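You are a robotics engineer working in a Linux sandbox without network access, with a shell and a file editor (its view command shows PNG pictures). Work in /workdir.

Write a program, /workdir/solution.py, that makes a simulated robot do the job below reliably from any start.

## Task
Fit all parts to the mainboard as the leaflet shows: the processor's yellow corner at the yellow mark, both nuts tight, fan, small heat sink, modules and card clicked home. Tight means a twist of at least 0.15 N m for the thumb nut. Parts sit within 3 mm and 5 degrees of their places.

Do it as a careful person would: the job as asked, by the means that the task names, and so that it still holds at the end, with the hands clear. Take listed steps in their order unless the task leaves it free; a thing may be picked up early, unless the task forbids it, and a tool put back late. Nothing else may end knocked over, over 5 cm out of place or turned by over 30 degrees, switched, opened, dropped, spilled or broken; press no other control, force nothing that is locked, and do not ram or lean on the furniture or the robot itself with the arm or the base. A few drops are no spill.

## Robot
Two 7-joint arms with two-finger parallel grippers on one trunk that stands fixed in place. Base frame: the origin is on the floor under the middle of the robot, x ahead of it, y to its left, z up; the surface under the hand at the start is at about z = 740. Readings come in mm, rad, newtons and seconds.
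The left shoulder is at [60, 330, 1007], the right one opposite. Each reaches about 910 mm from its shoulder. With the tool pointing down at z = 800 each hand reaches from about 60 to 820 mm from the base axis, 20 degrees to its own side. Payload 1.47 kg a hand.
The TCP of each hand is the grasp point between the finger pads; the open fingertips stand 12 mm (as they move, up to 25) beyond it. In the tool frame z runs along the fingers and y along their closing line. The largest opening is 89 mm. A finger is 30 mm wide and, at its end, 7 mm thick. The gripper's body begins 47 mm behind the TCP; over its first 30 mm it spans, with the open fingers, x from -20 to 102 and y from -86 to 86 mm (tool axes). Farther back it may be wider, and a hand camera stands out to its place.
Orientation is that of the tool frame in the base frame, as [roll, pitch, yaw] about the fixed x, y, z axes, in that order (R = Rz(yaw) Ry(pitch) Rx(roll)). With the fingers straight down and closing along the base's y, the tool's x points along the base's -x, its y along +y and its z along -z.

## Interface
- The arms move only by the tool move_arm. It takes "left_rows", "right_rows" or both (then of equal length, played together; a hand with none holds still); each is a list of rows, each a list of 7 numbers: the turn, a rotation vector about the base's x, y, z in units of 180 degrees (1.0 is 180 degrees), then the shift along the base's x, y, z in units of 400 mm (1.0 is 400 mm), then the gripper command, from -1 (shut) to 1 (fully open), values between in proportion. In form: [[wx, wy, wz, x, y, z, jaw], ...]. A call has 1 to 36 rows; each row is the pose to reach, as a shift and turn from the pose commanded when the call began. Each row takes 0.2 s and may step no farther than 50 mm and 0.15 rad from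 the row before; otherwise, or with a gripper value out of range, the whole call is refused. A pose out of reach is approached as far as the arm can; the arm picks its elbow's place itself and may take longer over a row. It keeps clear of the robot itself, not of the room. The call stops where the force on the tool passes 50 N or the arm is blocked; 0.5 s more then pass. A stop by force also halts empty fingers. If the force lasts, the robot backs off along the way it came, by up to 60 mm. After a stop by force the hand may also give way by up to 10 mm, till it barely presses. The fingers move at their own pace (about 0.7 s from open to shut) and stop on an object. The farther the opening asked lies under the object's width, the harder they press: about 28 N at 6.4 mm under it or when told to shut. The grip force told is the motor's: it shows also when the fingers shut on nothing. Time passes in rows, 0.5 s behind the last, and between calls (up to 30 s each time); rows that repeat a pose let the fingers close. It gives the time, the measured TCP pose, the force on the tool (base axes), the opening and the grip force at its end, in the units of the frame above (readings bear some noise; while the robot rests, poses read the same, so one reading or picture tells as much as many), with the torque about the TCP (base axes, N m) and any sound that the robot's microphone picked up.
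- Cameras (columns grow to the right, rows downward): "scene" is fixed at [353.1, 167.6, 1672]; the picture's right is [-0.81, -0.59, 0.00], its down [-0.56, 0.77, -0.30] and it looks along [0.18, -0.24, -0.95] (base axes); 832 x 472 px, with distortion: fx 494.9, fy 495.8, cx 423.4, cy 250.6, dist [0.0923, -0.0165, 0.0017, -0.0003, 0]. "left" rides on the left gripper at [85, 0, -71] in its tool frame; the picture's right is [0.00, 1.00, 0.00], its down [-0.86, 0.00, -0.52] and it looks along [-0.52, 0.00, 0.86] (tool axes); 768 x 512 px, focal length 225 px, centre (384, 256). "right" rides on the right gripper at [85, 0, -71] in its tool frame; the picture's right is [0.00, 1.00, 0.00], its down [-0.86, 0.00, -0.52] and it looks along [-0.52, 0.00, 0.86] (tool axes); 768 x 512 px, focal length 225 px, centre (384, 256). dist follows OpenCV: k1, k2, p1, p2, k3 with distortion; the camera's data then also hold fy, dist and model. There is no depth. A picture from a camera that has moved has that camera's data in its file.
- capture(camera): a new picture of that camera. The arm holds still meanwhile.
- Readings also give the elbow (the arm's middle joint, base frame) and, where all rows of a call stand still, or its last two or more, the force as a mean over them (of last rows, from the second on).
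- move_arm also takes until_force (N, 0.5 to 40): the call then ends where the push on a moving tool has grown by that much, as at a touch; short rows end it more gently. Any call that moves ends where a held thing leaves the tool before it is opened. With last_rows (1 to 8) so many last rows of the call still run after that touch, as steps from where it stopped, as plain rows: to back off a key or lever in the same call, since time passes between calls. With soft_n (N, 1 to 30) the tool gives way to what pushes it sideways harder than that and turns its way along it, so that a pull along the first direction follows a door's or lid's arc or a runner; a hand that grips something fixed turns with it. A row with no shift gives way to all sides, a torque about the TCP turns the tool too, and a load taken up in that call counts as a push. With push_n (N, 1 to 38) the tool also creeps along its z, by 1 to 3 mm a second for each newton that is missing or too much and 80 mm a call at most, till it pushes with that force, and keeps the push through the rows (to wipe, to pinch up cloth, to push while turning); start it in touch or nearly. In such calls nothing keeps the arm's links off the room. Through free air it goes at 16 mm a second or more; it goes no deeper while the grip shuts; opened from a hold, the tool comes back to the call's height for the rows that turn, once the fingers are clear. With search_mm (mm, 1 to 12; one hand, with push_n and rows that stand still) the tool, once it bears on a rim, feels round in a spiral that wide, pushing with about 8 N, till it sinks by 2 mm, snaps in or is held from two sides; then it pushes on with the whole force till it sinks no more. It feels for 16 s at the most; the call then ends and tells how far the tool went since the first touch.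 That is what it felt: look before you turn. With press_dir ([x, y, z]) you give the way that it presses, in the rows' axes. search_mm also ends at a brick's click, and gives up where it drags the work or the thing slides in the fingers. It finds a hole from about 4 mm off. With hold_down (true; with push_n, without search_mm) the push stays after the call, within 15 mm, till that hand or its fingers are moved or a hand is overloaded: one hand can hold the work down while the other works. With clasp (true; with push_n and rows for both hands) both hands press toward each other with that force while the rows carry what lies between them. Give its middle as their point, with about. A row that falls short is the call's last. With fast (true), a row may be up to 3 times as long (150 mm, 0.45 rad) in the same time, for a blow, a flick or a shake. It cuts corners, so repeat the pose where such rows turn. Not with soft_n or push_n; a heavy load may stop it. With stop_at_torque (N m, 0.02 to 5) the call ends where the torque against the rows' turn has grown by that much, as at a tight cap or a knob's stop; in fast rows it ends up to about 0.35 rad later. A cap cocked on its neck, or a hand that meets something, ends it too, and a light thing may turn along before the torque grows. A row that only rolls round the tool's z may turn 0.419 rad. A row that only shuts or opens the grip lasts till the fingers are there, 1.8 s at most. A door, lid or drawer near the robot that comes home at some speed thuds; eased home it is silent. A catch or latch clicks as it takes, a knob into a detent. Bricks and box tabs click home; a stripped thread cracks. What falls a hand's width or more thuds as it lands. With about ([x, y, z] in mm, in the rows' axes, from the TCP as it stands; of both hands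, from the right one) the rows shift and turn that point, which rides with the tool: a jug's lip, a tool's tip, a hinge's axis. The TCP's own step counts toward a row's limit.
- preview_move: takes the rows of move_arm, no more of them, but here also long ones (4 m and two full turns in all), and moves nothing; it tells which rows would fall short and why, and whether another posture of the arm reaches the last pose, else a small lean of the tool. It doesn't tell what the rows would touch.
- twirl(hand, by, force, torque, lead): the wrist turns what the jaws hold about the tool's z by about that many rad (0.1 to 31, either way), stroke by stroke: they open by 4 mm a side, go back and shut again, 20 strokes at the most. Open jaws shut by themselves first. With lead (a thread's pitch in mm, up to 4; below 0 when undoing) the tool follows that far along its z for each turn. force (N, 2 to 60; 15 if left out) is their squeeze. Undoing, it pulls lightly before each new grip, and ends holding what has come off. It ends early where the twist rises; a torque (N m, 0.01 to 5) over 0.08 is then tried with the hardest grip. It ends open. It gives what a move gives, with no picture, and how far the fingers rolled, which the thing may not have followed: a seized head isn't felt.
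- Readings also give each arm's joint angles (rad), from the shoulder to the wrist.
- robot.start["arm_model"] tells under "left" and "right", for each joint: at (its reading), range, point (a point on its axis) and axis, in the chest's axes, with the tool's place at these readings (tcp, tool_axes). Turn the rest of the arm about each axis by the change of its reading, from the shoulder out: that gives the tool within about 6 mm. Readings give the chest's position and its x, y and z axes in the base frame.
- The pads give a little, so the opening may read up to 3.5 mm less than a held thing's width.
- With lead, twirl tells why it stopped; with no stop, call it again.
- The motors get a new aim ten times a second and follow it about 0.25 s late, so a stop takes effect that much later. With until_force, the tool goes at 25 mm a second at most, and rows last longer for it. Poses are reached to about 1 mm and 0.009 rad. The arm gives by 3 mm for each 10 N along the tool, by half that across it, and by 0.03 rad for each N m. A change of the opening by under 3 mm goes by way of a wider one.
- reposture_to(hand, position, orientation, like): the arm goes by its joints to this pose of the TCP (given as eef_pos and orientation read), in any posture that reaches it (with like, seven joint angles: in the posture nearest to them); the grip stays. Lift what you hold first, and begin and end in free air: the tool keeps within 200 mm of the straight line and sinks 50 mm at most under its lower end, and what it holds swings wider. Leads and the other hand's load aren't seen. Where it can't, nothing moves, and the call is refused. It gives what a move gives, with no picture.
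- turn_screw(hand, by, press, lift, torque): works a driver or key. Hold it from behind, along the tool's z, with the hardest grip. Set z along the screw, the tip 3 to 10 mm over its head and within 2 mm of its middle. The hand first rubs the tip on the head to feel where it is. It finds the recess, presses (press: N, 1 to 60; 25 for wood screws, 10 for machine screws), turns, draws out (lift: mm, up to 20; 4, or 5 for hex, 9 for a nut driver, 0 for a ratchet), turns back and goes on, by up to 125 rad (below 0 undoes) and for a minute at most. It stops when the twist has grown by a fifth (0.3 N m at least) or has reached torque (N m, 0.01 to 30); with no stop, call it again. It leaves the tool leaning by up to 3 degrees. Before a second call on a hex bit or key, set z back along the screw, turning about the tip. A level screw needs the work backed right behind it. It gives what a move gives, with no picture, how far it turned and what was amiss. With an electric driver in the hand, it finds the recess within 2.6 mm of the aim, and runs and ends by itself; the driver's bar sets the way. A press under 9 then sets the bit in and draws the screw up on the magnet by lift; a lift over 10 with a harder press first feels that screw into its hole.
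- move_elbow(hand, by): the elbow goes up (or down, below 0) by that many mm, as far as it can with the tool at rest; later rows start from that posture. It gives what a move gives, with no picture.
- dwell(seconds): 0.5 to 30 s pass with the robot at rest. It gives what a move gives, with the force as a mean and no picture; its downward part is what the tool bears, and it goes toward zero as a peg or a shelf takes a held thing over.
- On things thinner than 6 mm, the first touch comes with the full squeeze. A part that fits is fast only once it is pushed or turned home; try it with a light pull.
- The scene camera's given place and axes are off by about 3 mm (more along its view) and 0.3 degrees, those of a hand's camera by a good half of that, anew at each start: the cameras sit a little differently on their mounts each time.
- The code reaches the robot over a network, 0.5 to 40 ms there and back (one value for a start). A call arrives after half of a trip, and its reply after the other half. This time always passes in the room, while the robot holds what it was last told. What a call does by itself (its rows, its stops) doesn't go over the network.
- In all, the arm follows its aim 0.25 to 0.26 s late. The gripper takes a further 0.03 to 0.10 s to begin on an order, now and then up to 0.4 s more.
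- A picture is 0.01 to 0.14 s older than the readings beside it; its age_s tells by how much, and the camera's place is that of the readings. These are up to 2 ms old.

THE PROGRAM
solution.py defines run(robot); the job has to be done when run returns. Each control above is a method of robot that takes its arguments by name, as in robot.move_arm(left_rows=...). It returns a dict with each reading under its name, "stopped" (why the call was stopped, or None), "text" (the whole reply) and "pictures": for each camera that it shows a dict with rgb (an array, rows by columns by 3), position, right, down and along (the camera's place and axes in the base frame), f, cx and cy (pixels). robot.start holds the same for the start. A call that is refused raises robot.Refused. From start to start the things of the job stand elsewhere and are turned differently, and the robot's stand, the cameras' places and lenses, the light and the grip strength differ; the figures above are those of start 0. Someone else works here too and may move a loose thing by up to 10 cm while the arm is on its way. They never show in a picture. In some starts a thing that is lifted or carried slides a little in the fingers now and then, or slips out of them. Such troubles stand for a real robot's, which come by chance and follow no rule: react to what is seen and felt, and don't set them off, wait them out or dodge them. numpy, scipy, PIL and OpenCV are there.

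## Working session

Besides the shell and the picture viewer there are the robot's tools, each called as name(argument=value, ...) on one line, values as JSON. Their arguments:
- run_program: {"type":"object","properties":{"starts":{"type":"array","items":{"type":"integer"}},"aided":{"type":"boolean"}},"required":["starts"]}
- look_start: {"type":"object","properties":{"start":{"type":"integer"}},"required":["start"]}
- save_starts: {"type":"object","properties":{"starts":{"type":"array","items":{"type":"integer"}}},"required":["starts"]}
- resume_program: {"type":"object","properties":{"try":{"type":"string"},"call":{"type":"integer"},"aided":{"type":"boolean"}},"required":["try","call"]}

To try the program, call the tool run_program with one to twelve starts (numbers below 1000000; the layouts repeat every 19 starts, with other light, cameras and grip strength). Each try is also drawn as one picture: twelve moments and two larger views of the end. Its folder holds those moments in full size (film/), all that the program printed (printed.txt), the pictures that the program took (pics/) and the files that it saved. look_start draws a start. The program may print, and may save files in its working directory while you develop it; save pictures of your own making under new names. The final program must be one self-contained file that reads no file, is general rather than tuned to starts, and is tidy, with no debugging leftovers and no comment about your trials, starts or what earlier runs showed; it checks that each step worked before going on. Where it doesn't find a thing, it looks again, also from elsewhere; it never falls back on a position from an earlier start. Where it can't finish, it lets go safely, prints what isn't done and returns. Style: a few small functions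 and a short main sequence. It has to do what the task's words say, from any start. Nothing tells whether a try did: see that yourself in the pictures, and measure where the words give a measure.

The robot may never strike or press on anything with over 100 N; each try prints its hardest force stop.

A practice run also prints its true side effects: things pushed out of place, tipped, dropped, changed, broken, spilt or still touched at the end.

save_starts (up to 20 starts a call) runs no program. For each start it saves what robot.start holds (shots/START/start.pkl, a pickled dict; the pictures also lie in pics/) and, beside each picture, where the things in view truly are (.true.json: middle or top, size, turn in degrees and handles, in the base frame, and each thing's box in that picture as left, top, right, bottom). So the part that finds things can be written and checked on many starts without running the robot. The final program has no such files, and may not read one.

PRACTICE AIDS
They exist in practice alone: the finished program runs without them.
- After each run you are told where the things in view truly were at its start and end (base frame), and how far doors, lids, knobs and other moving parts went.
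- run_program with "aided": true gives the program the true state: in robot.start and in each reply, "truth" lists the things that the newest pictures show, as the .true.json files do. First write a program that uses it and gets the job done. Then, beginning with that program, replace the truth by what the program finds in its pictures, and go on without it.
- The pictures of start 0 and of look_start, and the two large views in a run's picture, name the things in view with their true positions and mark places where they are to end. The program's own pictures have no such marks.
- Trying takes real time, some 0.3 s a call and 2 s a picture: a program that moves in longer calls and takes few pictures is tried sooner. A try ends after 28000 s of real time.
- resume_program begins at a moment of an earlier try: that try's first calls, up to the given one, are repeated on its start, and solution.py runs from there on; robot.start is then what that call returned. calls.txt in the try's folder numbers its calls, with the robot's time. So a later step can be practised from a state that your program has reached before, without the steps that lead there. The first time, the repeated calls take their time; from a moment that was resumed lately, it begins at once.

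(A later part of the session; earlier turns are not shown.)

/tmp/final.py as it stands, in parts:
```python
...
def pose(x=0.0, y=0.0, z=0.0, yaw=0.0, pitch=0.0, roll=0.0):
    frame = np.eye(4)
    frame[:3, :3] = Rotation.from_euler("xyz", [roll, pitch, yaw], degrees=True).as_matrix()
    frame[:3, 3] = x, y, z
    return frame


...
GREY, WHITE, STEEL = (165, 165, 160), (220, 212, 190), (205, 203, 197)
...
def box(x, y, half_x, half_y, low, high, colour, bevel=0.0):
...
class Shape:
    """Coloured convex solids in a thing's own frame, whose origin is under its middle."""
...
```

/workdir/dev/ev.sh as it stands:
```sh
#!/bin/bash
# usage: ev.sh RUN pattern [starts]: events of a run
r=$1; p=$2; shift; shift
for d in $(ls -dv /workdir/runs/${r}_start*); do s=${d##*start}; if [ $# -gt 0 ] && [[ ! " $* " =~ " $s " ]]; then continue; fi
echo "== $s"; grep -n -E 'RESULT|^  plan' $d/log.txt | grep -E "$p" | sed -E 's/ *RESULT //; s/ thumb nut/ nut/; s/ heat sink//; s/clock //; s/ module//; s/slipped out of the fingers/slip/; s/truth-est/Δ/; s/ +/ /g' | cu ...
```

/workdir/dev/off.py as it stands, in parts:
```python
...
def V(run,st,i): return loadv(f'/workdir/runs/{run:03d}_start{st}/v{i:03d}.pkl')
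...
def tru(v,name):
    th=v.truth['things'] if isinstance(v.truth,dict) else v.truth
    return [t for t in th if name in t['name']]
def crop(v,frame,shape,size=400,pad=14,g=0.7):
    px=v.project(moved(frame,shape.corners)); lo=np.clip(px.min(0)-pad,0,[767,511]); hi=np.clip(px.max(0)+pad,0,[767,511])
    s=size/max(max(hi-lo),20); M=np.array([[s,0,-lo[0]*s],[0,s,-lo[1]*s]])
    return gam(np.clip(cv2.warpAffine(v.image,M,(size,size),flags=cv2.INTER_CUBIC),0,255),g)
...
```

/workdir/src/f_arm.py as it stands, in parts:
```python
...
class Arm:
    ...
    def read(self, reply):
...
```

run_program(starts=[146,147,148,149,150,151,152,153,154,155], aided=true)

```text
start 146: the program ran to its end; ended at 318 s after 122 calls; force stops 0; side effects: none; picture: runs/022_start146/film.png
truly, at the start (base frame, mm): mainboard middle [550.0, -37.0, 762.0], turned -94.0 degrees; processor middle [499.0, -203.0, 761.0], turned -82.0 degrees; large heat sink middle [712.0, -212.0, 755.0], turned 175.0 degrees; clock cell middle [550.0, -194.0, 758.0], turned -82.0 degrees; thumb nut middle [498.0, -257.0, 764.0], turned -82.0 degrees; thumb nut middle [544.0, -251.0, 764.0], turned -82.0 degrees; processor fan middle [730.0, 156.0, 747.0], turned 87.0 degrees; small heat sink middle [605.0, 147.0, 749.0], turned -134.0 degrees; flash module middle [599.0, -213.0, 767.0], turned -82.0 degrees; video card middle [465.0, 106.0, 777.0], turned 5.0 degrees; memory module middle [460.0, 179.0, 764.0], turned 5.0 degrees; memory module middle [462.0, 144.0, 764.0], turned 5.0 degrees; card holder middle [462.0, 144.0, 749.0], turned -85.0 degrees; parts holder middle [546.0, -221.0, 751.0], turned -82.0 degrees; blue lead middle [468.0, -373.0, 742.0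]; blue plug middle [591.0, -334.0, 746.0], turned -90.0 degrees
truly, at the end (base frame, mm): mainboard middle [558.0, -36.0, 762.0], turned -93.0 degrees; processor middle [576.0, -37.0, 763.0], turned -93.0 degrees; large heat sink middle [577.0, -36.0, 782.0], turned -93.0 degrees; clock cell middle [550.0, -194.0, 758.0], turned -82.0 degrees; thumb nut middle [498.0, -257.0, 764.0], turned -82.0 degrees; thumb nut middle [544.0, -251.0, 764.0], turned -82.0 degrees; processor fan middle [730.0, 156.0, 747.0], turned 87.0 degrees; small heat sink middle [605.0, 147.0, 749.0], turned -134.0 degrees; flash module middle [599.0, -213.0, 767.0], turned -82.0 degrees; video card middle [465.0, 106.0, 777.0], turned 5.0 degrees; memory module middle [460.0, 179.0, 764.0], turned 5.0 degrees; memory module middle [462.0, 144.0, 764.0], turned 5.0 degrees; blue lead middle [468.0, -373.0, 742.0]; parts holder middle [546.0, -221.0, 751.0], turned -82.0 degrees; red lead middle [467.0, -487.0, 742.0]; blue plug middle [591.0, -334.0, 746.0], turned -90.0 degrees
Looking again, because the processor slipped out of the fingers.
Looking again, because the large heat sink slipped out of the fingers.

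start 147: the program ran to its end; ended at 862 s after 308 calls; force stops 0; side effects: none; picture: runs/022_start147/film.png
truly, at the start (base frame, mm): mainboard middle [582.0, 7.0, 762.0], turned -89.0 degrees; processor middle [461.0, -139.0, 761.0], turned -94.0 degrees; large heat sink middle [712.0, -128.0, 755.0], turned -178.0 degrees; clock cell middle [513.0, -141.0, 758.0], turned -94.0 degrees; thumb nut middle [449.0, -193.0, 764.0], turned -94.0 degrees; thumb nut middle [495.0, -196.0, 764.0], turned -94.0 degrees; processor fan middle [630.0, 191.0, 747.0], turned -52.0 degrees; small heat sink middle [737.0, 21.0, 749.0], turned -42.0 degrees; flash module middle [557.0, -169.0, 767.0], turned -94.0 degrees; video card middle [455.0, 154.0, 777.0], turned -10.0 degrees; memory module middle [468.0, 226.0, 764.0], turned -10.0 degrees; memory module middle [462.0, 192.0, 764.0], turned -10.0 degrees; card holder middle [462.0, 192.0, 749.0], turned -100.0 degrees; parts holder middle [503.0, -166.0, 751.0], turned -94.0 degrees; blue lead middle [467.0, -323.0, 742.0]; blue plug middle [590.0, -284.0, 746.0], turned -90.0 degrees
truly, at the end (base frame, mm): mainboard middle [582.0, 7.0, 762.0], turned -89.0 degrees; processor middle [600.0, 8.0, 763.0], turned -89.0 degrees; large heat sink middle [599.0, 8.0, 782.0], turned -89.0 degrees; clock cell middle [513.0, -141.0, 758.0], turned -94.0 degrees; thumb nut middle [449.0, -193.0, 764.0], turned -94.0 degrees; thumb nut middle [495.0, -196.0, 764.0], turned -94.0 degrees; processor fan middle [630.0, 191.0, 747.0], turned -52.0 degrees; small heat sink middle [737.0, 21.0, 749.0], turned -42.0 degrees; flash module middle [557.0, -169.0, 767.0], turned -94.0 degrees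; video card middle [455.0, 154.0, 777.0], turned -10.0 degrees; memory module middle [468.0, 226.0, 764.0], turned -10.0 degrees; memory module middle [462.0, 192.0, 764.0], turned -10.0 degrees; blue lead middle [467.0, -323.0, 742.0]; red lead middle [467.0, -438.0, 742.0]; card holder middle [462.0, 192.0, 749.0], turned -100.0 degrees; large red button middle [508.0, 460.0, 755.0], turned -90.0 degrees
Looking again, because the processor slipped out of the fingers.
Looking again, because the processor slipped out of the fingers.
Looking again, because the large heat sink slipped out of the fingers.

start 148: the program ran to its end; ended at 357 s after 142 calls; force stops 0; side effects: none; picture: runs/022_start148/film.png
truly, at the start (base frame, mm): mainboard middle [553.0, -38.0, 762.0], turned -86.0 degrees; processor middle [426.0, -197.0, 761.0], turned -108.0 degrees; large heat sink middle [658.0, -251.0, 755.0], turned -34.0 degrees; clock cell middle [476.0, -211.0, 758.0], turned -108.0 degrees; thumb nut middle [402.0, -246.0, 764.0], turned -108.0 degrees; thumb nut middle [446.0, -260.0, 764.0], turned -108.0 degrees; processor fan middle [705.0, 161.0, 747.0], turned 82.0 degrees; small heat sink middle [689.0, 45.0, 749.0], turned 43.0 degrees; flash module middle [512.0, -250.0, 767.0], turned -108.0 degrees; video card middle [465.0, 90.0, 777.0], turned 3.0 degrees; memory module middle [460.0, 163.0, 764.0], turned 3.0 degrees; memory module middle [463.0, 128.0, 764.0], turned 3.0 degrees; card holder middle [462.0, 128.0, 749.0], turned -87.0 degrees; parts holder middle [460.0, -234.0, 751.0], turned -108.0 degrees; blue lead middle [468.0, -373.0, 742.0]; blue plug middle [591.0, -334.0, 746.0], turned -90.0 degrees
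truly, at the end (base frame, mm): mainboard middle [553.0, -38.0, 762.0], turned -86.0 degrees; large heat sink middle [570.0, -36.0, 782.0], turned 94.0 degrees; clock cell middle [476.0, -211.0, 758.0], turned -108.0 degrees; thumb nut middle [402.0, -246.0, 764.0], turned -108.0 degrees; thumb nut middle [446.0, -260.0, 764.0], turned -108.0 degrees; processor fan middle [705.0, 161.0, 747.0], turned 82.0 degrees; small heat sink middle [689.0, 45.0, 749.0], turned 43.0 degrees; flash module middle [512.0, -250.0, 767.0], turned -108.0 degrees; video card middle [465.0, 90.0, 777.0], turned 3.0 degrees; memory module middle [460.0, 163.0, 764.0], turned 3.0 degrees; memory module middle [463.0, 128.0, 764.0], turned 3.0 degrees; blue lead middle [468.0, -373.0, 742.0]; parts holder middle [460.0, -234.0, 751.0], turned -108.0 degrees; large red button middle [508.0, 410.0, 755.0], turned -90.0 degrees; large green button middle [568.0, 410.0, 755.0], turned -90.0 degrees; red lead middle [467.0, -487.0, 742.0]
Looking again, because the processor slipped out of the fingers.
Looking again, because the large heat sink slipped out of the fingers.

start 149: the program ran to its end; ended at 1066 s after 304 calls; force stops 0; side effects: none; picture: runs/022_start149/film.png
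truly, at the start (base frame, mm): mainboard middle [589.0, 20.0, 762.0], turned -95.0 degrees; processor middle [436.0, -131.0, 761.0], turned -104.0 degrees; large heat sink middle [672.0, -196.0, 755.0], turned 168.0 degrees; clock cell middle [487.0, -142.0, 758.0], turned -104.0 degrees; thumb nut middle [415.0, -181.0, 764.0], turned -104.0 degrees; thumb nut middle [460.0, -193.0, 764.0], turned -104.0 degrees; processor fan middle [682.0, 161.0, 747.0], turned 79.0 degrees; small heat sink middle [618.0, 186.0, 749.0], turned -164.0 degrees; flash module middle [525.0, -178.0, 767.0], turned -104.0 degrees; video card middle [484.0, 157.0, 777.0], turned 1.0 degrees; memory module middle [483.0, 230.0, 764.0], turned 1.0 degrees; memory module middle [483.0, 195.0, 764.0], turned 1.0 degrees; parts holder middle [473.0, -165.0, 751.0], turned -104.0 degrees; card holder middle [483.0, 195.0, 749.0], turned -89.0 degrees; blue lead middle [467.0, -323.0, 742.0]; blue plug middle [590.0, -284.0, 746.0], turned -90.0 degrees
truly, at the end (base frame, mm): mainboard middle [589.0, 20.0, 762.0], turned -95.0 degrees; processor middle [607.0, 19.0, 763.0], turned -94.0 degrees; large heat sink middle [654.0, -13.0, 792.0], turned 61.0 degrees; clock cell middle [487.0, -142.0, 758.0], turned -104.0 degrees; thumb nut middle [415.0, -181.0, 764.0], turned -104.0 degrees; thumb nut middle [460.0, -193.0, 764.0], turned -104.0 degrees; processor fan middle [682.0, 161.0, 747.0], turned 79.0 degrees; small heat sink middle [618.0, 186.0, 749.0], turned -164.0 degrees; flash module middle [525.0, -178.0, 767.0], turned -104.0 degrees; video card middle [484.0, 157.0, 777.0], turned 1.0 degrees; memory module middle [483.0, 230.0, 764.0], turned 1.0 degrees; memory module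 middle [483.0, 195.0, 764.0], turned 1.0 degrees; blue lead middle [467.0, -323.0, 742.0]; red lead middle [467.0, -438.0, 742.0]; card holder middle [483.0, 195.0, 749.0], turned -89.0 degrees; parts holder middle [473.0, -165.0, 751.0], turned -104.0 degrees
Looking again, because the processor slipped out of the fingers.
Looking again, because the fingers missed the large heat sink.
Looking again, because the large heat sink slipped out of the fingers.

start 150: the program ran to its end; ended at 533 s after 209 calls; force stops 0; side effects: none; picture: runs/022_start150/film.png
truly, at the start (base frame, mm): mainboard middle [690.0, -32.0, 762.0], turned -91.0 degrees; processor middle [504.0, -207.0, 761.0], turned -90.0 degrees; large heat sink middle [810.0, -224.0, 755.0], turned 10.0 degrees; clock cell middle [556.0, -205.0, 758.0], turned -90.0 degrees; thumb nut middle [496.0, -261.0, 764.0], turned -90.0 degrees; thumb nut middle [542.0, -261.0, 764.0], turned -90.0 degrees; processor fan middle [744.0, 121.0, 747.0], turned -160.0 degrees; small heat sink middle [831.0, 13.0, 749.0], turned -109.0 degrees; flash module middle [602.0, -231.0, 767.0], turned -90.0 degrees; video card middle [556.0, 100.0, 777.0], turned -6.0 degrees; memory module middle [563.0, 172.0, 764.0], turned -6.0 degrees; memory module middle [559.0, 138.0, 764.0], turned -6.0 degrees; card holder middle [559.0, 138.0, 749.0], turned -96.0 degrees; parts holder middle [548.0, -231.0, 751.0], turned -90.0 degrees; blue lead middle [568.0, -373.0, 742.0]; large red button middle [608.0, 410.0, 755.0], turned -90.0 degrees
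truly, at the end (base frame, mm): mainboard middle [690.0, -32.0, 762.0], turned -91.0 degrees; processor middle [708.0, -31.0, 763.0], turned -91.0 degrees; large heat sink middle [707.0, -32.0, 782.0], turned 89.0 degrees; clock cell middle [556.0, -205.0, 758.0], turned -90.0 degrees; thumb nut middle [496.0, -261.0, 764.0], turned -90.0 degrees; thumb nut middle [542.0, -261.0, 764.0], turned -90.0 degrees; processor fan middle [744.0, 121.0, 747.0], turned -160.0 degrees; small heat sink middle [831.0, 13.0, 749.0], turned -109.0 degrees; flash module middle [602.0, -231.0, 767.0], turned -90.0 degrees; video card middle [556.0, 100.0, 777.0], turned -6.0 degrees; memory module middle [563.0, 172.0, 764.0], turned -6.0 degrees; memory module middle [559.0, 138.0, 764.0], turned -6.0 degrees; parts holder middle [548.0, -231.0, 751.0], turned -90.0 degrees; blue lead middle [568.0, -373.0, 742.0]; large red button middle [608.0, 410.0, 755.0], turned -90.0 degrees; red lead middle [567.0, -487.0, 742.0]
Looking again, because the processor slipped out of the fingers.
Looking again, because the large heat sink slipped out of the fingers.

start 151: the program ran to its end; ended at 454 s after 176 calls; force stops 0; side effects: none; picture: runs/022_start151/film.png
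truly, at the start (base frame, mm): mainboard middle [561.0, -38.0, 762.0], turned -91.0 degrees; processor middle [454.0, -224.0, 761.0], turned -70.0 degrees; large heat sink middle [719.0, -234.0, 755.0], turned -43.0 degrees; clock cell middle [502.0, -205.0, 758.0], turned -70.0 degrees; thumb nut middle [465.0, -278.0, 764.0], turned -70.0 degrees; thumb nut middle [508.0, -262.0, 764.0], turned -70.0 degrees; processor fan middle [723.0, 146.0, 747.0], turned 35.0 degrees; small heat sink middle [638.0, 106.0, 749.0], turned -59.0 degrees; flash module middle [554.0, -213.0, 767.0], turned -70.0 degrees; video card middle [504.0, 105.0, 777.0], turned -3.0 degrees; memory module middle [508.0, 178.0, 764.0], turned -3.0 degrees; memory module middle [506.0, 143.0, 764.0], turned -3.0 degrees; parts holder middle [504.0, -232.0, 751.0], turned -70.0 degrees; card holder middle [506.0, 143.0, 749.0], turned -93.0 degrees; blue lead middle [468.0, -373.0, 742.0]; blue plug middle [591.0, -334.0, 746.0], turned -90.0 degrees
truly, at the end (base frame, mm): mainboard middle [561.0, -38.0, 762.0], turned -91.0 degrees; large heat sink middle [579.0, -38.0, 782.0], turned 89.0 degrees; clock cell middle [502.0, -205.0, 758.0], turned -70.0 degrees; thumb nut middle [465.0, -278.0, 764.0], turned -70.0 degrees; thumb nut middle [508.0, -262.0, 764.0], turned -70.0 degrees; processor fan middle [723.0, 146.0, 747.0], turned 35.0 degrees; small heat sink middle [638.0, 106.0, 749.0], turned -59.0 degrees; flash module middle [554.0, -213.0, 767.0], turned -70.0 degrees; video card middle [504.0, 105.0, 777.0], turned -3.0 degrees; memory module middle [508.0, 178.0, 764.0], turned -3.0 degrees; memory module middle [506.0, 143.0, 764.0], turned -3.0 degrees; blue lead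 middle [468.0, -373.0, 742.0]; large red button middle [508.0, 410.0, 755.0], turned -90.0 degrees; parts holder middle [504.0, -232.0, 751.0], turned -70.0 degrees; large green button middle [568.0, 410.0, 755.0], turned -90.0 degrees; red lead middle [467.0, -487.0, 742.0]
Looking again, because the processor slipped out of the fingers.
Looking again, because the large heat sink slipped out of the fingers.

start 152: the program ran to its end; ended at 307 s after 112 calls; force stops 0; side effects: none; picture: runs/022_start152/film.png
truly, at the start (base frame, mm): mainboard middle [491.0, -30.0, 762.0], turned 9.0 degrees; processor middle [435.0, -230.0, 761.0], turned -73.0 degrees; large heat sink middle [653.0, -185.0, 755.0], turned -75.0 degrees; clock cell middle [484.0, -213.0, 758.0], turned -73.0 degrees; thumb nut middle [443.0, -284.0, 764.0], turned -73.0 degrees; thumb nut middle [487.0, -271.0, 764.0], turned -73.0 degrees; processor fan middle [725.0, 149.0, 747.0], turned -12.0 degrees; small heat sink middle [664.0, 62.0, 749.0], turned 154.0 degrees; flash module middle [536.0, -225.0, 767.0], turned -73.0 degrees; video card middle [485.0, 115.0, 777.0], turned -3.0 degrees; memory module middle [489.0, 188.0, 764.0], turned -3.0 degrees; memory module middle [487.0, 153.0, 764.0], turned -3.0 degrees; card holder middle [487.0, 154.0, 749.0], turned -93.0 degrees; parts holder middle [484.0, -240.0, 751.0], turned -73.0 degrees; blue lead middle [468.0, -373.0, 742.0]; blue plug middle [591.0, -334.0, 746.0], turned -90.0 degrees
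truly, at the end (base frame, mm): mainboard middle [491.0, -30.0, 762.0], turned 9.0 degrees; large heat sink middle [488.0, -13.0, 782.0], turned 9.0 degrees; clock cell middle [484.0, -213.0, 758.0], turned -73.0 degrees; thumb nut middle [443.0, -284.0, 764.0], turned -73.0 degrees; thumb nut middle [487.0, -271.0, 764.0], turned -73.0 degrees; processor fan middle [725.0, 149.0, 747.0], turned -12.0 degrees; small heat sink middle [664.0, 62.0, 749.0], turned 154.0 degrees; flash module middle [536.0, -225.0, 767.0], turned -73.0 degrees; video card middle [485.0, 115.0, 777.0], turned -3.0 degrees; memory module middle [489.0, 188.0, 764.0], turned -3.0 degrees; memory module middle [487.0, 153.0, 764.0], turned -3.0 degrees; blue lead middle [468.0, -373.0, 742.0]; parts holder middle [484.0, -240.0, 751.0], turned -73.0 degrees; large green button middle [568.0, 410.0, 755.0], turned -90.0 degrees; blue plug middle [591.0, -334.0, 746.0], turned -90.0 degrees; red lead middle [467.0, -487.0, 742.0]
Looking again, because the processor slipped out of the fingers.
Looking again, because the large heat sink slipped out of the fingers.

start 153: the program ran to its end; ended at 310 s after 113 calls; force stops 0; side effects: none; picture: runs/022_start153/film.png
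truly, at the start (base frame, mm): mainboard middle [541.0, -25.0, 762.0], turned -87.0 degrees; processor middle [442.0, -175.0, 761.0], turned -111.0 degrees; large heat sink middle [664.0, -225.0, 755.0], turned -6.0 degrees; clock cell middle [491.0, -192.0, 758.0], turned -111.0 degrees; thumb nut middle [415.0, -223.0, 764.0], turned -111.0 degrees; thumb nut middle [458.0, -239.0, 764.0], turned -111.0 degrees; processor fan middle [665.0, 202.0, 747.0], turned -135.0 degrees; small heat sink middle [748.0, 8.0, 749.0], turned 121.0 degrees; flash module middle [524.0, -233.0, 767.0], turned -111.0 degrees; video card middle [526.0, 109.0, 777.0], turned 5.0 degrees; memory module middle [519.0, 181.0, 764.0], turned 5.0 degrees; memory module middle [522.0, 147.0, 764.0], turned 5.0 degrees; parts holder middle [474.0, -213.0, 751.0], turned -111.0 degrees; blue plug middle [591.0, -334.0, 746.0], turned -90.0 degrees; blue lead middle [468.0, -373.0, 742.0]; blue plug middle [591.0, -412.0, 746.0], turned -90.0 degrees
truly, at the end (base frame, mm): mainboard middle [541.0, -25.0, 762.0], turned -87.0 degrees; large heat sink middle [560.0, -24.0, 782.0], turned 93.0 degrees; clock cell middle [491.0, -192.0, 758.0], turned -111.0 degrees; thumb nut middle [415.0, -223.0, 764.0], turned -111.0 degrees; thumb nut middle [458.0, -239.0, 764.0], turned -111.0 degrees; processor fan middle [665.0, 202.0, 747.0], turned -135.0 degrees; small heat sink middle [748.0, 8.0, 749.0], turned 121.0 degrees; flash module middle [524.0, -233.0, 767.0], turned -111.0 degrees; video card middle [526.0, 109.0, 777.0], turned 5.0 degrees; memory module middle [519.0, 181.0, 764.0], turned 5.0 degrees; memory module middle [522.0, 147.0, 764.0], turned 5.0 degrees; blue lead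 middle [468.0, -373.0, 742.0]; parts holder middle [474.0, -213.0, 751.0], turned -111.0 degrees; large green button middle [568.0, 410.0, 755.0], turned -90.0 degrees; red lead middle [467.0, -487.0, 742.0]; blue plug middle [591.0, -334.0, 746.0], turned -90.0 degrees
Looking again, because the processor slipped out of the fingers.
Looking again, because the large heat sink slipped out of the fingers.

start 154: the program ran to its end; ended at 957 s after 294 calls; force stops 0; side effects: none; picture: runs/022_start154/film.png
truly, at the start (base frame, mm): mainboard middle [565.0, -25.0, 762.0], turned -95.0 degrees; processor middle [424.0, -167.0, 761.0], turned -95.0 degrees; large heat sink middle [636.0, -233.0, 755.0], turned -84.0 degrees; clock cell middle [476.0, -170.0, 758.0], turned -95.0 degrees; thumb nut middle [411.0, -220.0, 764.0], turned -95.0 degrees; thumb nut middle [457.0, -224.0, 764.0], turned -95.0 degrees; processor fan middle [717.0, 125.0, 747.0], turned -82.0 degrees; small heat sink middle [637.0, 175.0, 749.0], turned 163.0 degrees; flash module middle [519.0, -199.0, 767.0], turned -95.0 degrees; video card middle [509.0, 103.0, 777.0], turned 0.0 degrees; memory module middle [510.0, 176.0, 764.0], turned 0.0 degrees; memory module middle [510.0, 141.0, 764.0], turned 0.0 degrees; parts holder middle [465.0, -195.0, 751.0], turned -95.0 degrees; card holder middle [510.0, 141.0, 749.0], turned -90.0 degrees; blue lead middle [468.0, -373.0, 742.0]; blue plug middle [591.0, -334.0, 746.0], turned -90.0 degrees
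truly, at the end (base frame, mm): mainboard middle [565.0, -25.0, 762.0], turned -95.0 degrees; processor middle [583.0, -26.0, 763.0], turned -95.0 degrees; large heat sink middle [548.0, -22.0, 778.0], turned -95.0 degrees; clock cell middle [476.0, -170.0, 758.0], turned -95.0 degrees; thumb nut middle [411.0, -220.0, 764.0], turned -95.0 degrees; thumb nut middle [457.0, -224.0, 764.0], turned -95.0 degrees; processor fan middle [717.0, 125.0, 747.0], turned -82.0 degrees; small heat sink middle [637.0, 175.0, 749.0], turned 163.0 degrees; flash module middle [519.0, -199.0, 767.0], turned -95.0 degrees; video card middle [509.0, 103.0, 777.0], turned 0.0 degrees; memory module middle [510.0, 176.0, 764.0], turned 0.0 degrees; memory module middle [510.0, 141.0, 764.0], turned 0.0 degrees; blue lead middle [468.0, -373.0, 742.0]; parts holder middle [465.0, -195.0, 751.0], turned -95.0 degrees; large green button middle [568.0, 410.0, 755.0], turned -90.0 degrees; red lead middle [467.0, -487.0, 742.0]
Looking again, because the processor slipped out of the fingers.
Looking again, because the large heat sink slipped out of the fingers.

start 155: the program ran to its end; ended at 429 s after 175 calls; force stops 0; side effects: none; picture: runs/022_start155/film.png
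truly, at the start (base frame, mm): mainboard middle [622.0, -76.0, 762.0], turned -96.0 degrees; processor middle [482.0, -233.0, 761.0], turned -113.0 degrees; large heat sink middle [754.0, -252.0, 755.0], turned 47.0 degrees; clock cell middle [530.0, -252.0, 758.0], turned -113.0 degrees; thumb nut middle [453.0, -280.0, 764.0], turned -113.0 degrees; thumb nut middle [495.0, -298.0, 764.0], turned -113.0 degrees; processor fan middle [692.0, 77.0, 747.0], turned -149.0 degrees; small heat sink middle [770.0, 16.0, 749.0], turned 117.0 degrees; flash module middle [562.0, -294.0, 767.0], turned -113.0 degrees; video card middle [529.0, 61.0, 777.0], turned -8.0 degrees; memory module middle [539.0, 133.0, 764.0], turned -8.0 degrees; memory module middle [534.0, 99.0, 764.0], turned -8.0 degrees; card holder middle [534.0, 99.0, 749.0], turned -98.0 degrees; parts holder middle [513.0, -273.0, 751.0], turned -113.0 degrees; large red button middle [558.0, 360.0, 755.0], turned -90.0 degrees; blue lead middle [518.0, -423.0, 742.0]
truly, at the end (base frame, mm): mainboard middle [622.0, -76.0, 762.0], turned -96.0 degrees; large heat sink middle [639.0, -77.0, 782.0], turned 84.0 degrees; clock cell middle [530.0, -252.0, 758.0], turned -113.0 degrees; thumb nut middle [453.0, -280.0, 764.0], turned -113.0 degrees; thumb nut middle [495.0, -298.0, 764.0], turned -113.0 degrees; processor fan middle [692.0, 77.0, 747.0], turned -149.0 degrees; small heat sink middle [770.0, 16.0, 749.0], turned 117.0 degrees; flash module middle [562.0, -294.0, 767.0], turned -113.0 degrees; video card middle [529.0, 61.0, 777.0], turned -8.0 degrees; memory module middle [539.0, 133.0, 764.0], turned -8.0 degrees; memory module middle [534.0, 99.0, 764.0], turned -8.0 degrees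; parts holder middle [513.0, -273.0, 751.0], turned -113.0 degrees; blue lead middle [518.0, -423.0, 742.0]; blue plug middle [641.0, -384.0, 746.0], turned -90.0 degrees; red lead middle [517.0, -537.0, 742.0]; card holder middle [534.0, 99.0, 749.0], turned -98.0 degrees
Looking again, because the processor slipped out of the fingers.
Looking again, because the processor is not home.
Looking again, because the large heat sink slipped out of the fingers.
```

```bash
cd /workdir; dev/ev.sh 022 '.' 149 154 147 | cut -c1-150; for s in 149 154; do echo; awk '/RESULT lost the large heat sink slipped/{f=1} f' runs/022_start$s/log.txt | grep -E 'judge large|look v' | head -42 | sed -E 's/large heat sink //; s/moved \[[^]]*\]//; s/ +/ /g' | cut -c1-110; done
```

```text
== 147
47: plan processor 10.9 [r 4.3 w40 tip [ 0. 0. -1.] tilt 0 st 369 tw 30] [r 6.6 w40 tip [ 0. 0. -1.] tilt 0 st 562 tw 31]
58:induced processor 5 10
61:lost the processor slip
108:found processor [575.4 -47. 762.8] yaw 8.9 tilt [ 0. 180.] 1.21 Δ [-0.4 0. -1.4] yaw -81.0 tilt 180
110: plan processor 30.7 [r 10.2 w40 tip [ 2.2 0. -0.8] tilt 30 st 395 tw 34] [l 6.6 w40 tip [ 0. 0. -1.] tilt 0 st 554 tw 32]
158:found processor [575.6 -46.6 763. ] yaw 9.0 tilt [ 0. 180.] 1.27 Δ [-0.6 -0.4 -1.6] yaw -81.0 tilt 180
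159: plan processor 30.5 [r 10.0 w40 tip [ 2.2 0. -0.8] tilt 30 st 396 tw 34] [l 6.6 w40 tip [ 0. 0. -1.] tilt 0 st 554 tw 32]
240:found processor [575.5 -46.5 762.9] yaw 8.8 tilt [ -0. 180.] 1.35 Δ [-0.5 -0.5 -1.5] yaw -81.0 tilt 180
241: plan processor 30.7 [r 10.1 w40 tip [ 2.2 0. -0.8] tilt 30 st 396 tw 34] [l 6.6 w40 tip [ 0. 0. -1.] tilt 0 st 554 tw 32]
288:untangle [ 3.02 -0.9 -2.15 1.41 -0.76 1.25 -0.61]
292:lost the processor slip
368:found processor [421.6 274.7 747.4] yaw 169.6 tilt [ 0. 180.] 1.01 Δ [-0.6 0.3 -0.9] yaw -11.0 tilt 180
370: plan processor 32.2 [l 11.4 w40 tip [0. 7.8 7. ] tilt 0 st 290 tw -90] [r 6.8 w40 tip [ 0. 0. -1.] tilt 0 st 562 tw -59]
418:insert processor [ 0. -0.2 -1.3] False
431:press_down processor False -0.1
438: plan large 7.6 [r 3.8 w52 tip [0. 0. 7.6] tilt 0 st 607 tw 15] [r 3.7 w52 tip [0. 0. 7.6] tilt 0 st 562 tw -59]
449:induced large 9 17
452:lost the large slip
488:found large [650.2 -53.4 765.3] yaw -129.0 tilt [-0. 0.] 0.83 Δ [-0.2 -0.5 2.9] yaw -129.0 tilt 1
490: plan large 7.4 [r 3.7 w52 tip [0. 0. 7.6] tilt 0 st 577 tw -26] [r 3.7 w52 tip [0. 0. 7.6] tilt 0 st 562 tw -59]
534:insert large [ 0.1 0.1 -0.5] False
== 149
47: plan processor 11.0 [r 4.3 w40 tip [ 0. 0. -1.] tilt 0 st 350 tw 42] [r 6.7 w40 tip [ 0. 0. -1.] tilt 0 st 573 tw 37]
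58:induced processor 9 10
61:lost the processor slip
104:found processor [606.7 18.7 760.3] yaw -94.4 tilt [ 0.6 -0.2] 1.03 mainboard Δ [ 0.3 0.3 -0.8] yaw -95.0 tilt 0
114:press_down processor False -0.2
121: plan large 10.9 [r 7.2 w52 tip [0. 0. 7.6] tilt 0 st 550 tw 24] [r 3.8 w52 tip [0. 0. 7.6] tilt 0 st 574 tw -53]
132:lost the fingers missed the large
162:found large [ 672.4 -196.1 739.5] yaw 167.8 tilt [-0. -0.] 0.84 Δ [-0.4 0.1 2.7] yaw 168.0 tilt 0
164: plan large 12.4 [r 6.3 w52 tip [0. 0. 7.6] tilt 0 st 551 tw -66] [r 6.2 w52 tip [0. 0. 7.6] tilt 0 st 574 tw 37]
174:induced large 12 16
177:lost the large slip
500:stopped Trouble('the large cannot be found') 
== 154
50: plan processor 10.6 [r 4.1 w40 tip [ 0. 0. -1.] tilt 0 st 323 tw 29] [r 6.5 w40 tip [ 0. 0. -1.] tilt 0 st 529 tw 35]
60:induced processor 2 5
63:lost the processor slip
105:found processor [ 423.2 -167.5 759.1] yaw -95.5 tilt [ 0.2 -0.5] 1.55 parts holder Δ [-0.2 0.5 -1.5] yaw -96.0 tilt 0
107: plan processor 10.6 [r 4.2 w40 tip [ 0. 0. -1.] tilt 1 st 323 tw 30] [r 6.5 w40 tip [ 0. 0. -1.] tilt 0 st 529 tw 35]
135:insert processor [-0.3 -0.1 -0.7] False
148:press_down processor False 0.1
156: plan large 7.3 [r 3.7 w52 tip [0. 0. 7.6] tilt 0 st 508 tw -86] [r 3.5 w52 tip [0. 0. 7.6] tilt 0 st 529 tw -55]
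166:induced large 8 10
169:lost the large slip
487:stopped Trouble('the large cannot be found') 

 #126 look v026
 #129 look v027
 #132 look v028
 judge [607.1 17.9 766.8] yaw -94.3 tilt [-0. 0.1] edges 0.11 like 0.40
 #136 look v029
 #139 look v030
 #142 look v031
 judge [607.3 19. 766.6] yaw -94.6 tilt [-0.1 0.4] edges 0.17 like 0.42
 judge [636.6 -6.2 792.7] yaw 125.7 tilt [ 79.7 -49.7] edges 0.33 like 0.66
 judge [637.9 -11.5 792. ] yaw 45.2 tilt [-15.5 119.4] edges 0.24 like 0.63
 judge [670.2 -26.4 813.1] yaw 132.3 tilt [ 0. 90.] edges 0.16 like 0.57
 judge [658.3 -22.9 792.2] yaw -110.7 tilt [ -8.8 -123.1] edges 0.24 like 0.59
 judge [657.9 -22.8 792.1] yaw 58.8 tilt [ 2.2 -126.3] edges 0.25 like 0.59
 judge [636.6 -6.2 792.7] yaw -34.4 tilt [-72.1 64.7] edges 0.33 like 0.66
 judge [636.6 -6.2 792.7] yaw 125.7 tilt [ 79.7 -49.7] edges 0.33 like 0.66
 judge [644.3 -10.3 786.5] yaw -22.1 tilt [ 6.2 61.7] edges 0.18 like 0.49
 judge [642.8 -9. 787.5] yaw 153.5 tilt [ -2.8 -61.2] edges 0.22 like 0.50
 judge [644.8 -14.2 786.8] yaw 146.6 tilt [ 3.4 -56.2] edges 0.17 like 0.49
 judge [665. -20.8 802.7] yaw 158.4 tilt [ -1. 122.6] edges 0.20 like 0.53
 judge [664.9 -20.6 802. ] yaw -22.0 tilt [ 1.6 -122. ] edges 0.21 like 0.53
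 judge [647.1 -9.1 786.7] yaw 161.6 tilt [ -4.6 -60.2] edges 0.21 like 0.49
 judge [644.3 -10.3 786.5] yaw -22.1 tilt [ 6.2 61.7] edges 0.18 like 0.49
 judge [661.6 -16.9 793.6] yaw 151.6 tilt [ -3.6 100.6] edges 0.34 like 0.49
 #145 look v032
 #148 look v033
 #151 look v034
 judge [606.3 18.6 766.8] yaw -94.8 tilt [ 0.1 -0.6] edges 0.12 like 0.41
 judge [640.5 -9.9 766.5] yaw -129.5 tilt [-0. -0.] edges 0.17 like 0.52
 judge [648.3 7.6 767.4] yaw -119.7 tilt [-0. 0.] edges 0.15 like 0.52
 judge [642.9 -7.7 765.4] yaw 48.3 tilt [ 0. -0.] edges 0.18 like 0.52
 judge [639.4 -9.9 792.2] yaw 56.2 tilt [ -0. 180.] edges 0.21 like 0.49
 judge [639.5 -10.1 792.2] yaw -123.6 tilt [ 0. -180.] edges 0.21 like 0.49
 judge [640.5 -9.9 766.5] yaw 50.5 tilt [ 0. -0.] edges 0.16 like 0.52
 judge [640.5 -9.9 766.5] yaw -129.5 tilt [-0. -0.] edges 0.17 like 0.52
 judge [643.9 -9.3 791.6] yaw -36.0 tilt [ 3.5 56.3] edges 0.23 like 0.52
 judge [643.7 -6.8 789.3] yaw -19.2 tilt [11.4 58.5] edges 0.22 like 0.48
 judge [648. -8.8 784.8] yaw 149.3 tilt [ -2.9 -60.8] edges 0.22 like 0.49
 judge [659.2 -21.4 804. ] yaw 142.1 tilt [ -2.4 122.5] edges 0.23 like 0.52
 judge [659. -20.9 803.9] yaw -37.2 tilt [ 2.3 -122.2] edges 0.22 like 0.52
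 judge [643.9 -9.3 791.5] yaw 144.0 tilt [ -3.6 -56.6] edges 0.25 like 0.52
 judge [643.9 -9.3 791.6] yaw -36.0 tilt [ 3.5 56.3] edges 0.23 like 0.52
 judge [659.9 -22.4 806.5] yaw 150.2 tilt [ -9.8 104.5] edges 0.15 like 0.52

 #122 look v022
 #125 look v023
 #128 look v024
 judge [582.7 -25.1 766.8] yaw -95.5 tilt [ 0. -0.4] edges 0.15 like 0.54
 #131 look v025
 #134 look v026
 #137 look v027
 judge [583. -26.2 766.8] yaw -95.3 tilt [-0.1 -0.5] edges 0.08 like 0.50
 judge [549. -24.7 763.5] yaw -93.4 tilt [-0. -0.] edges 0.18 like 0.69
 judge [548.7 -24.8 764.7] yaw 85.8 tilt [-0. -0.] edges 0.21 like 0.67
 judge [550.3 -26.5 764.1] yaw -9.9 tilt [0. 0.] edges 0.12 like 0.58
 judge [551.7 -22.3 788.9] yaw 82.2 tilt [ -0. -180.] edges 0.26 like 0.61
 judge [551.7 -22.3 788.9] yaw -97.8 tilt [ 0. 180.] edges 0.26 like 0.61
 judge [549.1 -24.7 763.5] yaw 86.5 tilt [ 0. -0.] edges 0.17 like 0.68
 judge [549. -24.7 763.5] yaw -93.4 tilt [-0. -0.] edges 0.18 like 0.69
 judge [552.5 -21.3 765.3] yaw -95.7 tilt [17.3 13.1] edges 0.30 like 0.69
 judge [551.7 -23.1 764.9] yaw -97.0 tilt [4.7 3.9] edges 0.26 like 0.71
 judge [550.5 -22.2 762.5] yaw 81.2 tilt [-1.2 -8.9] edges 0.24 like 0.71
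 judge [545. -27.2 788.8] yaw 84.9 tilt [ -3.3 163.6] edges 0.33 like 0.67
 judge [544.9 -27.2 788.8] yaw -95.1 tilt [ 3.3 -163.6] edges 0.32 like 0.67
 judge [552.5 -21.3 765.3] yaw 84.3 tilt [-17.3 -13.1] edges 0.30 like 0.69
 judge [552.5 -21.3 765.3] yaw -95.7 tilt [17.3 13.1] edges 0.30 like 0.69
 judge [557.5 -16.4 789.1] yaw -115.7 tilt [-10.1 48.1] edges 0.29 like 0.56
 #140 look v028
 #143 look v029
 #146 look v030
 judge [582.1 -26.3 766.9] yaw -94.7 tilt [ 0.2 -0.4] edges 0.09 like 0.50
 judge [549.6 -24.1 764.5] yaw -94.7 tilt [0. 0.] edges 0.18 like 0.70
 judge [549.9 -24.2 763.8] yaw 85.8 tilt [0. 0.] edges 0.18 like 0.70
 judge [550.4 -26.6 788.1] yaw 81.3 tilt [ -0. -180.] edges 0.25 like 0.62
 judge [551.6 -22.1 789.8] yaw 81.4 tilt [ -0. 180.] edges 0.23 like 0.62
 judge [551.4 -22.1 789.8] yaw -98.2 tilt [ 0. -180.] edges 0.24 like 0.61
 judge [549.6 -24.3 764.5] yaw 85.1 tilt [-0. -0.] edges 0.19 like 0.70
 judge [549.6 -24.1 764.5] yaw -94.7 tilt [0. 0.] edges 0.18 like 0.70
 judge [551.3 -26.5 765.2] yaw -100.4 tilt [ 9. 12.4] edges 0.23 like 0.70
 judge [553.7 -22.4 763.3] yaw 85.0 tilt [-19.8 0.2] edges 0.42 like 0.76
 judge [553.8 -21.8 767. ] yaw 77.0 tilt [-15.6 -16.2] edges 0.22 like 0.72
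 judge [548.8 -28.6 787. ] yaw 79.0 tilt [ -0.8 166.4] edges 0.28 like 0.65
 judge [548.7 -28.6 787. ] yaw -101.1 tilt [ 0.9 -166.4] edges 0.29 like 0.65
 judge [551.3 -26.5 765.3] yaw 79.6 tilt [ -9. -12.4] edges 0.23 like 0.70
 judge [551.3 -26.5 765.2] yaw -100.4 tilt [ 9. 12.4] edges 0.23 like 0.70
 judge [551.4 -23.8 765.6] yaw 85.2 tilt [ 4. -7.9] edges 0.25 like 0.70
```

```bash
cd /workdir; cat dev/off.py dev/replay.py
```

```text
import sys,glob,pickle,time,types; sys.path.insert(0,'/workdir/dev')
for _f in sorted(glob.glob('/workdir/src/[a-z]_*.py')): exec(compile(open(_f).read(),_f,'exec'))
from PIL import Image
from geo import tile,gam
np.set_printoptions(precision=2,suppress=True,linewidth=190)
def note(*a): print(' ',*a)
def desc(T): return f"{T[:3,3].round(1)} yaw {yaw_of(T):.1f} tilt {gap(pose(*T[:3,3],yaw_of(T)),T)[3:5].round(1)}"
def loadv(f,gain=None,mount=None):
    d=pickle.load(open(f,'rb')); p=dict(rgb=cv2.imdecode(d['jpg'],1),f=d['f'],cx=d['cx'],cy=d['cy'])
    a=types.SimpleNamespace(frame=d['frame'],mount=d['mount'] if mount is None else mount,gain=d['gain'] if gain is None else gain,width=d['width'],name=d['name'])
    v=View(p,a); v.d=d; v.arm=a; v.truth=d['truth']; return v
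LAY=pickle.load(open('/workdir/dev/layouts.pkl','rb'))
def true_pose(start,name,k=0,z=740):
    c,y=LAY[start%19][name][k]; return pose(c[0],c[1],z,y)
def overlay(shape,frame,v,others=(),size=400,pad=14):
    E=visible_edges(shape,frame,v,list(others)); pts=E.points
    px=v.project(moved(frame,shape.corners)); lo=np.clip(px.min(0)-pad,0,[767,511]); hi=np.clip(px.max(0)+pad,0,[767,511])
    s=size/max(max(hi-lo),20); M=np.array([[s,0,-lo[0]*s],[0,s,-lo[1]*s]])
    im=gam(np.clip(cv2.warpAffine(v.image,M,(size,size),flags=cv2.INTER_CUBIC),0,255),0.7)
    if len(pts):
        p=v.project(moved(frame,pts)); o_,s_=edge_peaks(edge_evidence(v,p,E,2.5),2.5); off,good=o_[:,4],s_[:,4]>0
        for q,o,g in zip((p-lo)*s,off,good): cv2.circle(im,tuple(int(round(a)) for a in q),1,(0,255,255) if g and abs(o)<1 else (255,0,255),-1)
    return im
def shot(v,s=1,g=0.8): return cv2.resize(gam(np.clip(v.image,0,255),g),None,fx=s,fy=s,interpolation=cv2.INTER_AREA)
CAL2={'right':np.array([1.082,-0.719,-0.312,0.016,-0.034,0.063]),'left':np.array([0.76,0.16,-0.346,0.072,-0.007,-0.008])}
def load2(pat,run='/workdir/runs/003_start2/'):
    out=[]
    for f in sorted(glob.glob(run+pat)):
        rep,cap=pickle.load(open(f,'rb')); (n,p),=cap['pictures'].items()
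        T=pose(*rep[n+'_eef_pos'],*np.degrees(rep[n+'_orientation'])[::-1])
        a=types.SimpleNamespace(frame=T,mount=LENS@pose(roll=-0.07)@nudge(CAL2[n]),gain=np.array([1.02,1.04,1.08]),width=rep[n+'_gripper_width'],name=n)
        v=View(p,a); v.name=f.split('/')[-1]; v.truth=cap.get('truth'); out.append(v)
    return out
B2=pose(564.87,-24.99,740,-95.31); PH2=pose(465.29,-194.93,740,-94.92); CH2=pose(509.6,141.1,740,-90.44)
KIT={t.name:t for t in (lambda k:[k[0],*k[1],*k[2]])(kit())}
def V(run,st,i): return loadv(f'/workdir/runs/{run:03d}_start{st}/v{i:03d}.pkl')
def known(v): return {n:f for n,f,b in v.d['things'] if f is not None}
def scene_of(v,*wo): return [(KIT[n].shape,f) for n,f in known(v).items() if n not in wo]
def tru(v,name):
    th=v.truth['things'] if isinstance(v.truth,dict) else v.truth
    return [t for t in th if name in t['name']]
def crop(v,frame,shape,size=400,pad=14,g=0.7):
    px=v.project(moved(frame,shape.corners)); lo=np.clip(px.min(0)-pad,0,[767,511]); hi=np.clip(px.max(0)+pad,0,[767,511])
    s=size/max(max(hi-lo),20); M=np.array([[s,0,-lo[0]*s],[0,s,-lo[1]*s]])
    return gam(np.clip(cv2.warpAffine(v.image,M,(size,size),flags=cv2.INTER_CUBIC),0,255),g)
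def told(h):
    hand = h.frame @ h.grip.hand; tip = (h.grip.hand @ pose(z=fingertip(h.grip.width)))[:3, 3]
    return f"[{h.arm.name[0]} {h.cost:.1f} w{h.grip.width:.0f} tip {tip.round(1)} tilt {tilt_of(hand):.0f} st {h.arm.stretch(hand):.0f} tw {h.arm.twist(hand):.0f}]"
def fake(st):
    s=pickle.load(open(f'/workdir/shots/{st}/start.pkl','rb')); b=Bench(types.SimpleNamespace(start=s))
    for t in b.things:
        if t.base is None:
            n={'fan':'processor fan'}.get(t.name,t.name)
            if n in LAY[st]: t.put(true_pose(st,n))
            elif n=='parts holder':
                c,y=LAY[st]['processor'][0]; t.put(pose(c[0],c[1],740,y)@pose(24,44))
            else:
                c,y=LAY[st]['video card'][0]; t.put(pose(c[0],c[1],740,y)@pose(0,37.3,0,-90))
    c=np.vstack([moved(f,s.corners) for s,f in b.scene()]); b.area=np.array([c.min(0),c.max(0)])[:,:2]; return b
"""replay.py RUN STARTS NAME far|close [nth,...]: runs the finder again on the view triples of a run."""
exec(open('/workdir/dev/off.py').read())
import re
def truth_of(*a): return ''
def triples(run,st):
    L=open(f'/workdir/runs/{run:03d}_start{st}/log.txt').read().split('\n'); looks=[]; out=[]; name=None
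    for i,l in enumerate(L):
        m=re.search(r'look v(\d+)',l)
        if m: looks.append(int(m[1]))
        m=re.match(r'  judge (.*?) \[',l)
        if m and (m[1] in KIT) and isinstance(KIT[m[1]],Part):
            if len(looks)==3 and looks[0]>11: out.append((m[1],looks))
            looks=[]
        elif re.search(r'RESULT|=====|plan ',l): looks=[]
    return out
def setup(run,st,name,ids):
    vs=[V(run,st,i) for i in ids]; b=fake(st%19); T={t.name:t for t in b.things}
    for n,f in known(V(run,st,11)).items(): T[n].put(f,T[n].base)
    c=np.vstack([moved(f,s.corners) for s,f in b.scene()]); b.area=np.array([c.min(0),c.max(0)])[:,:2]
    for n,f in known(vs[0]).items(): T[n].put(f,T[n].base)
    part=T[name]; key=name.replace('first ','').replace('second ','')
    ts=[t for v in vs for t in tru(v,key) if t['name'] in (key,'processor '+key)]
    others=[moved(t.frame,t.shape.middle) for t in b.parts if t is not part and t.shape is part.shape]
    ts=[t for t in ts if all(norm(o-t['centre'])>8 for o in others)]
    return b,part,vs,(ts[0] if ts else None)
if __name__=='__main__':
  run=int(sys.argv[1]); mode=sys.argv[4]; only=set(map(int,sys.argv[5].split(','))) if len(sys.argv)>5 else None
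  for st in map(int,sys.argv[2].split(',')):
    for name,ids in triples(run,st):
        if sys.argv[3] not in name or only and ids[0] not in only: continue
        b,part,vs,t=setup(run,st,name,ids); far=vs[0].hand[2,3]>900; spot=vs[1].hand[:2,3]; t0=time.time()
        if far!=(mode=='far'): continue
        c=np.array(t['centre']) if t else np.zeros(3); out=f"{st} v{ids[0]} {name[-9:]} {c} d{norm(c[:2]-spot):.0f}"
        def note(*a):
            global out
            if a[0]=='RESULT found': out+=f' -> {a[3]} {a[4]}'
        if far:
            for g in b.suspects(part,vs,b.around(spot,190)):
                d=norm((moved(g,part.shape.middle)-c)[:2]); out+=f' /{d:.0f}'
                if d<25: break
            else: out+=' MISS'
        elif b.examine(part,pose(*spot,750)@pose(*-part.shape.middle),vs):
            f=part.frame; out+=f' err {(moved(f,part.shape.middle)-c).round(1)} t{np.degrees(np.arccos(np.clip(f[2,2],-1,1))):.0f}'
        else: out+=' none'
        print(out,f'{time.time()-t0:.0f}s',flush=True)
```

```bash
cd /workdir; export OMP_NUM_THREADS=1; cat > /tmp/a.py <<'E'
exec(open('/workdir/dev/off.py').read())
ims=[]
for st,ids in ((149,(29,30,31)),(154,(25,26,27))):
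    for i in ids:
        v=V(22,st,i); t=tru(v,'large')[0]; 
        if i==ids[0]: print(st,t)
        ims.append(crop(v,pose(*t['centre']),Shape([box(0,0,45,45,-15,15,GREY)]),size=420,pad=5,g=0.8))
Image.fromarray(np.vstack([np.hstack(ims[:3]),np.hstack(ims[3:])]).astype(np.uint8)).save('/tmp/a.png')
E
python3 /tmp/a.py
```

```text
149 {'name': 'large heat sink', 'centre': [654.0, -13.0, 792.0], 'size': [116.0, 52.0, 31.0], 'yaw': 61.0, 'tilt': 79, 'foot_top_z': [759.0, 826.0]}
154 {'name': 'large heat sink', 'centre': [548.0, -22.0, 778.0], 'size': [116.0, 52.0, 31.0], 'yaw': -95.0, 'tilt': 18, 'foot_top_z': [755.0, 801.0]}
```

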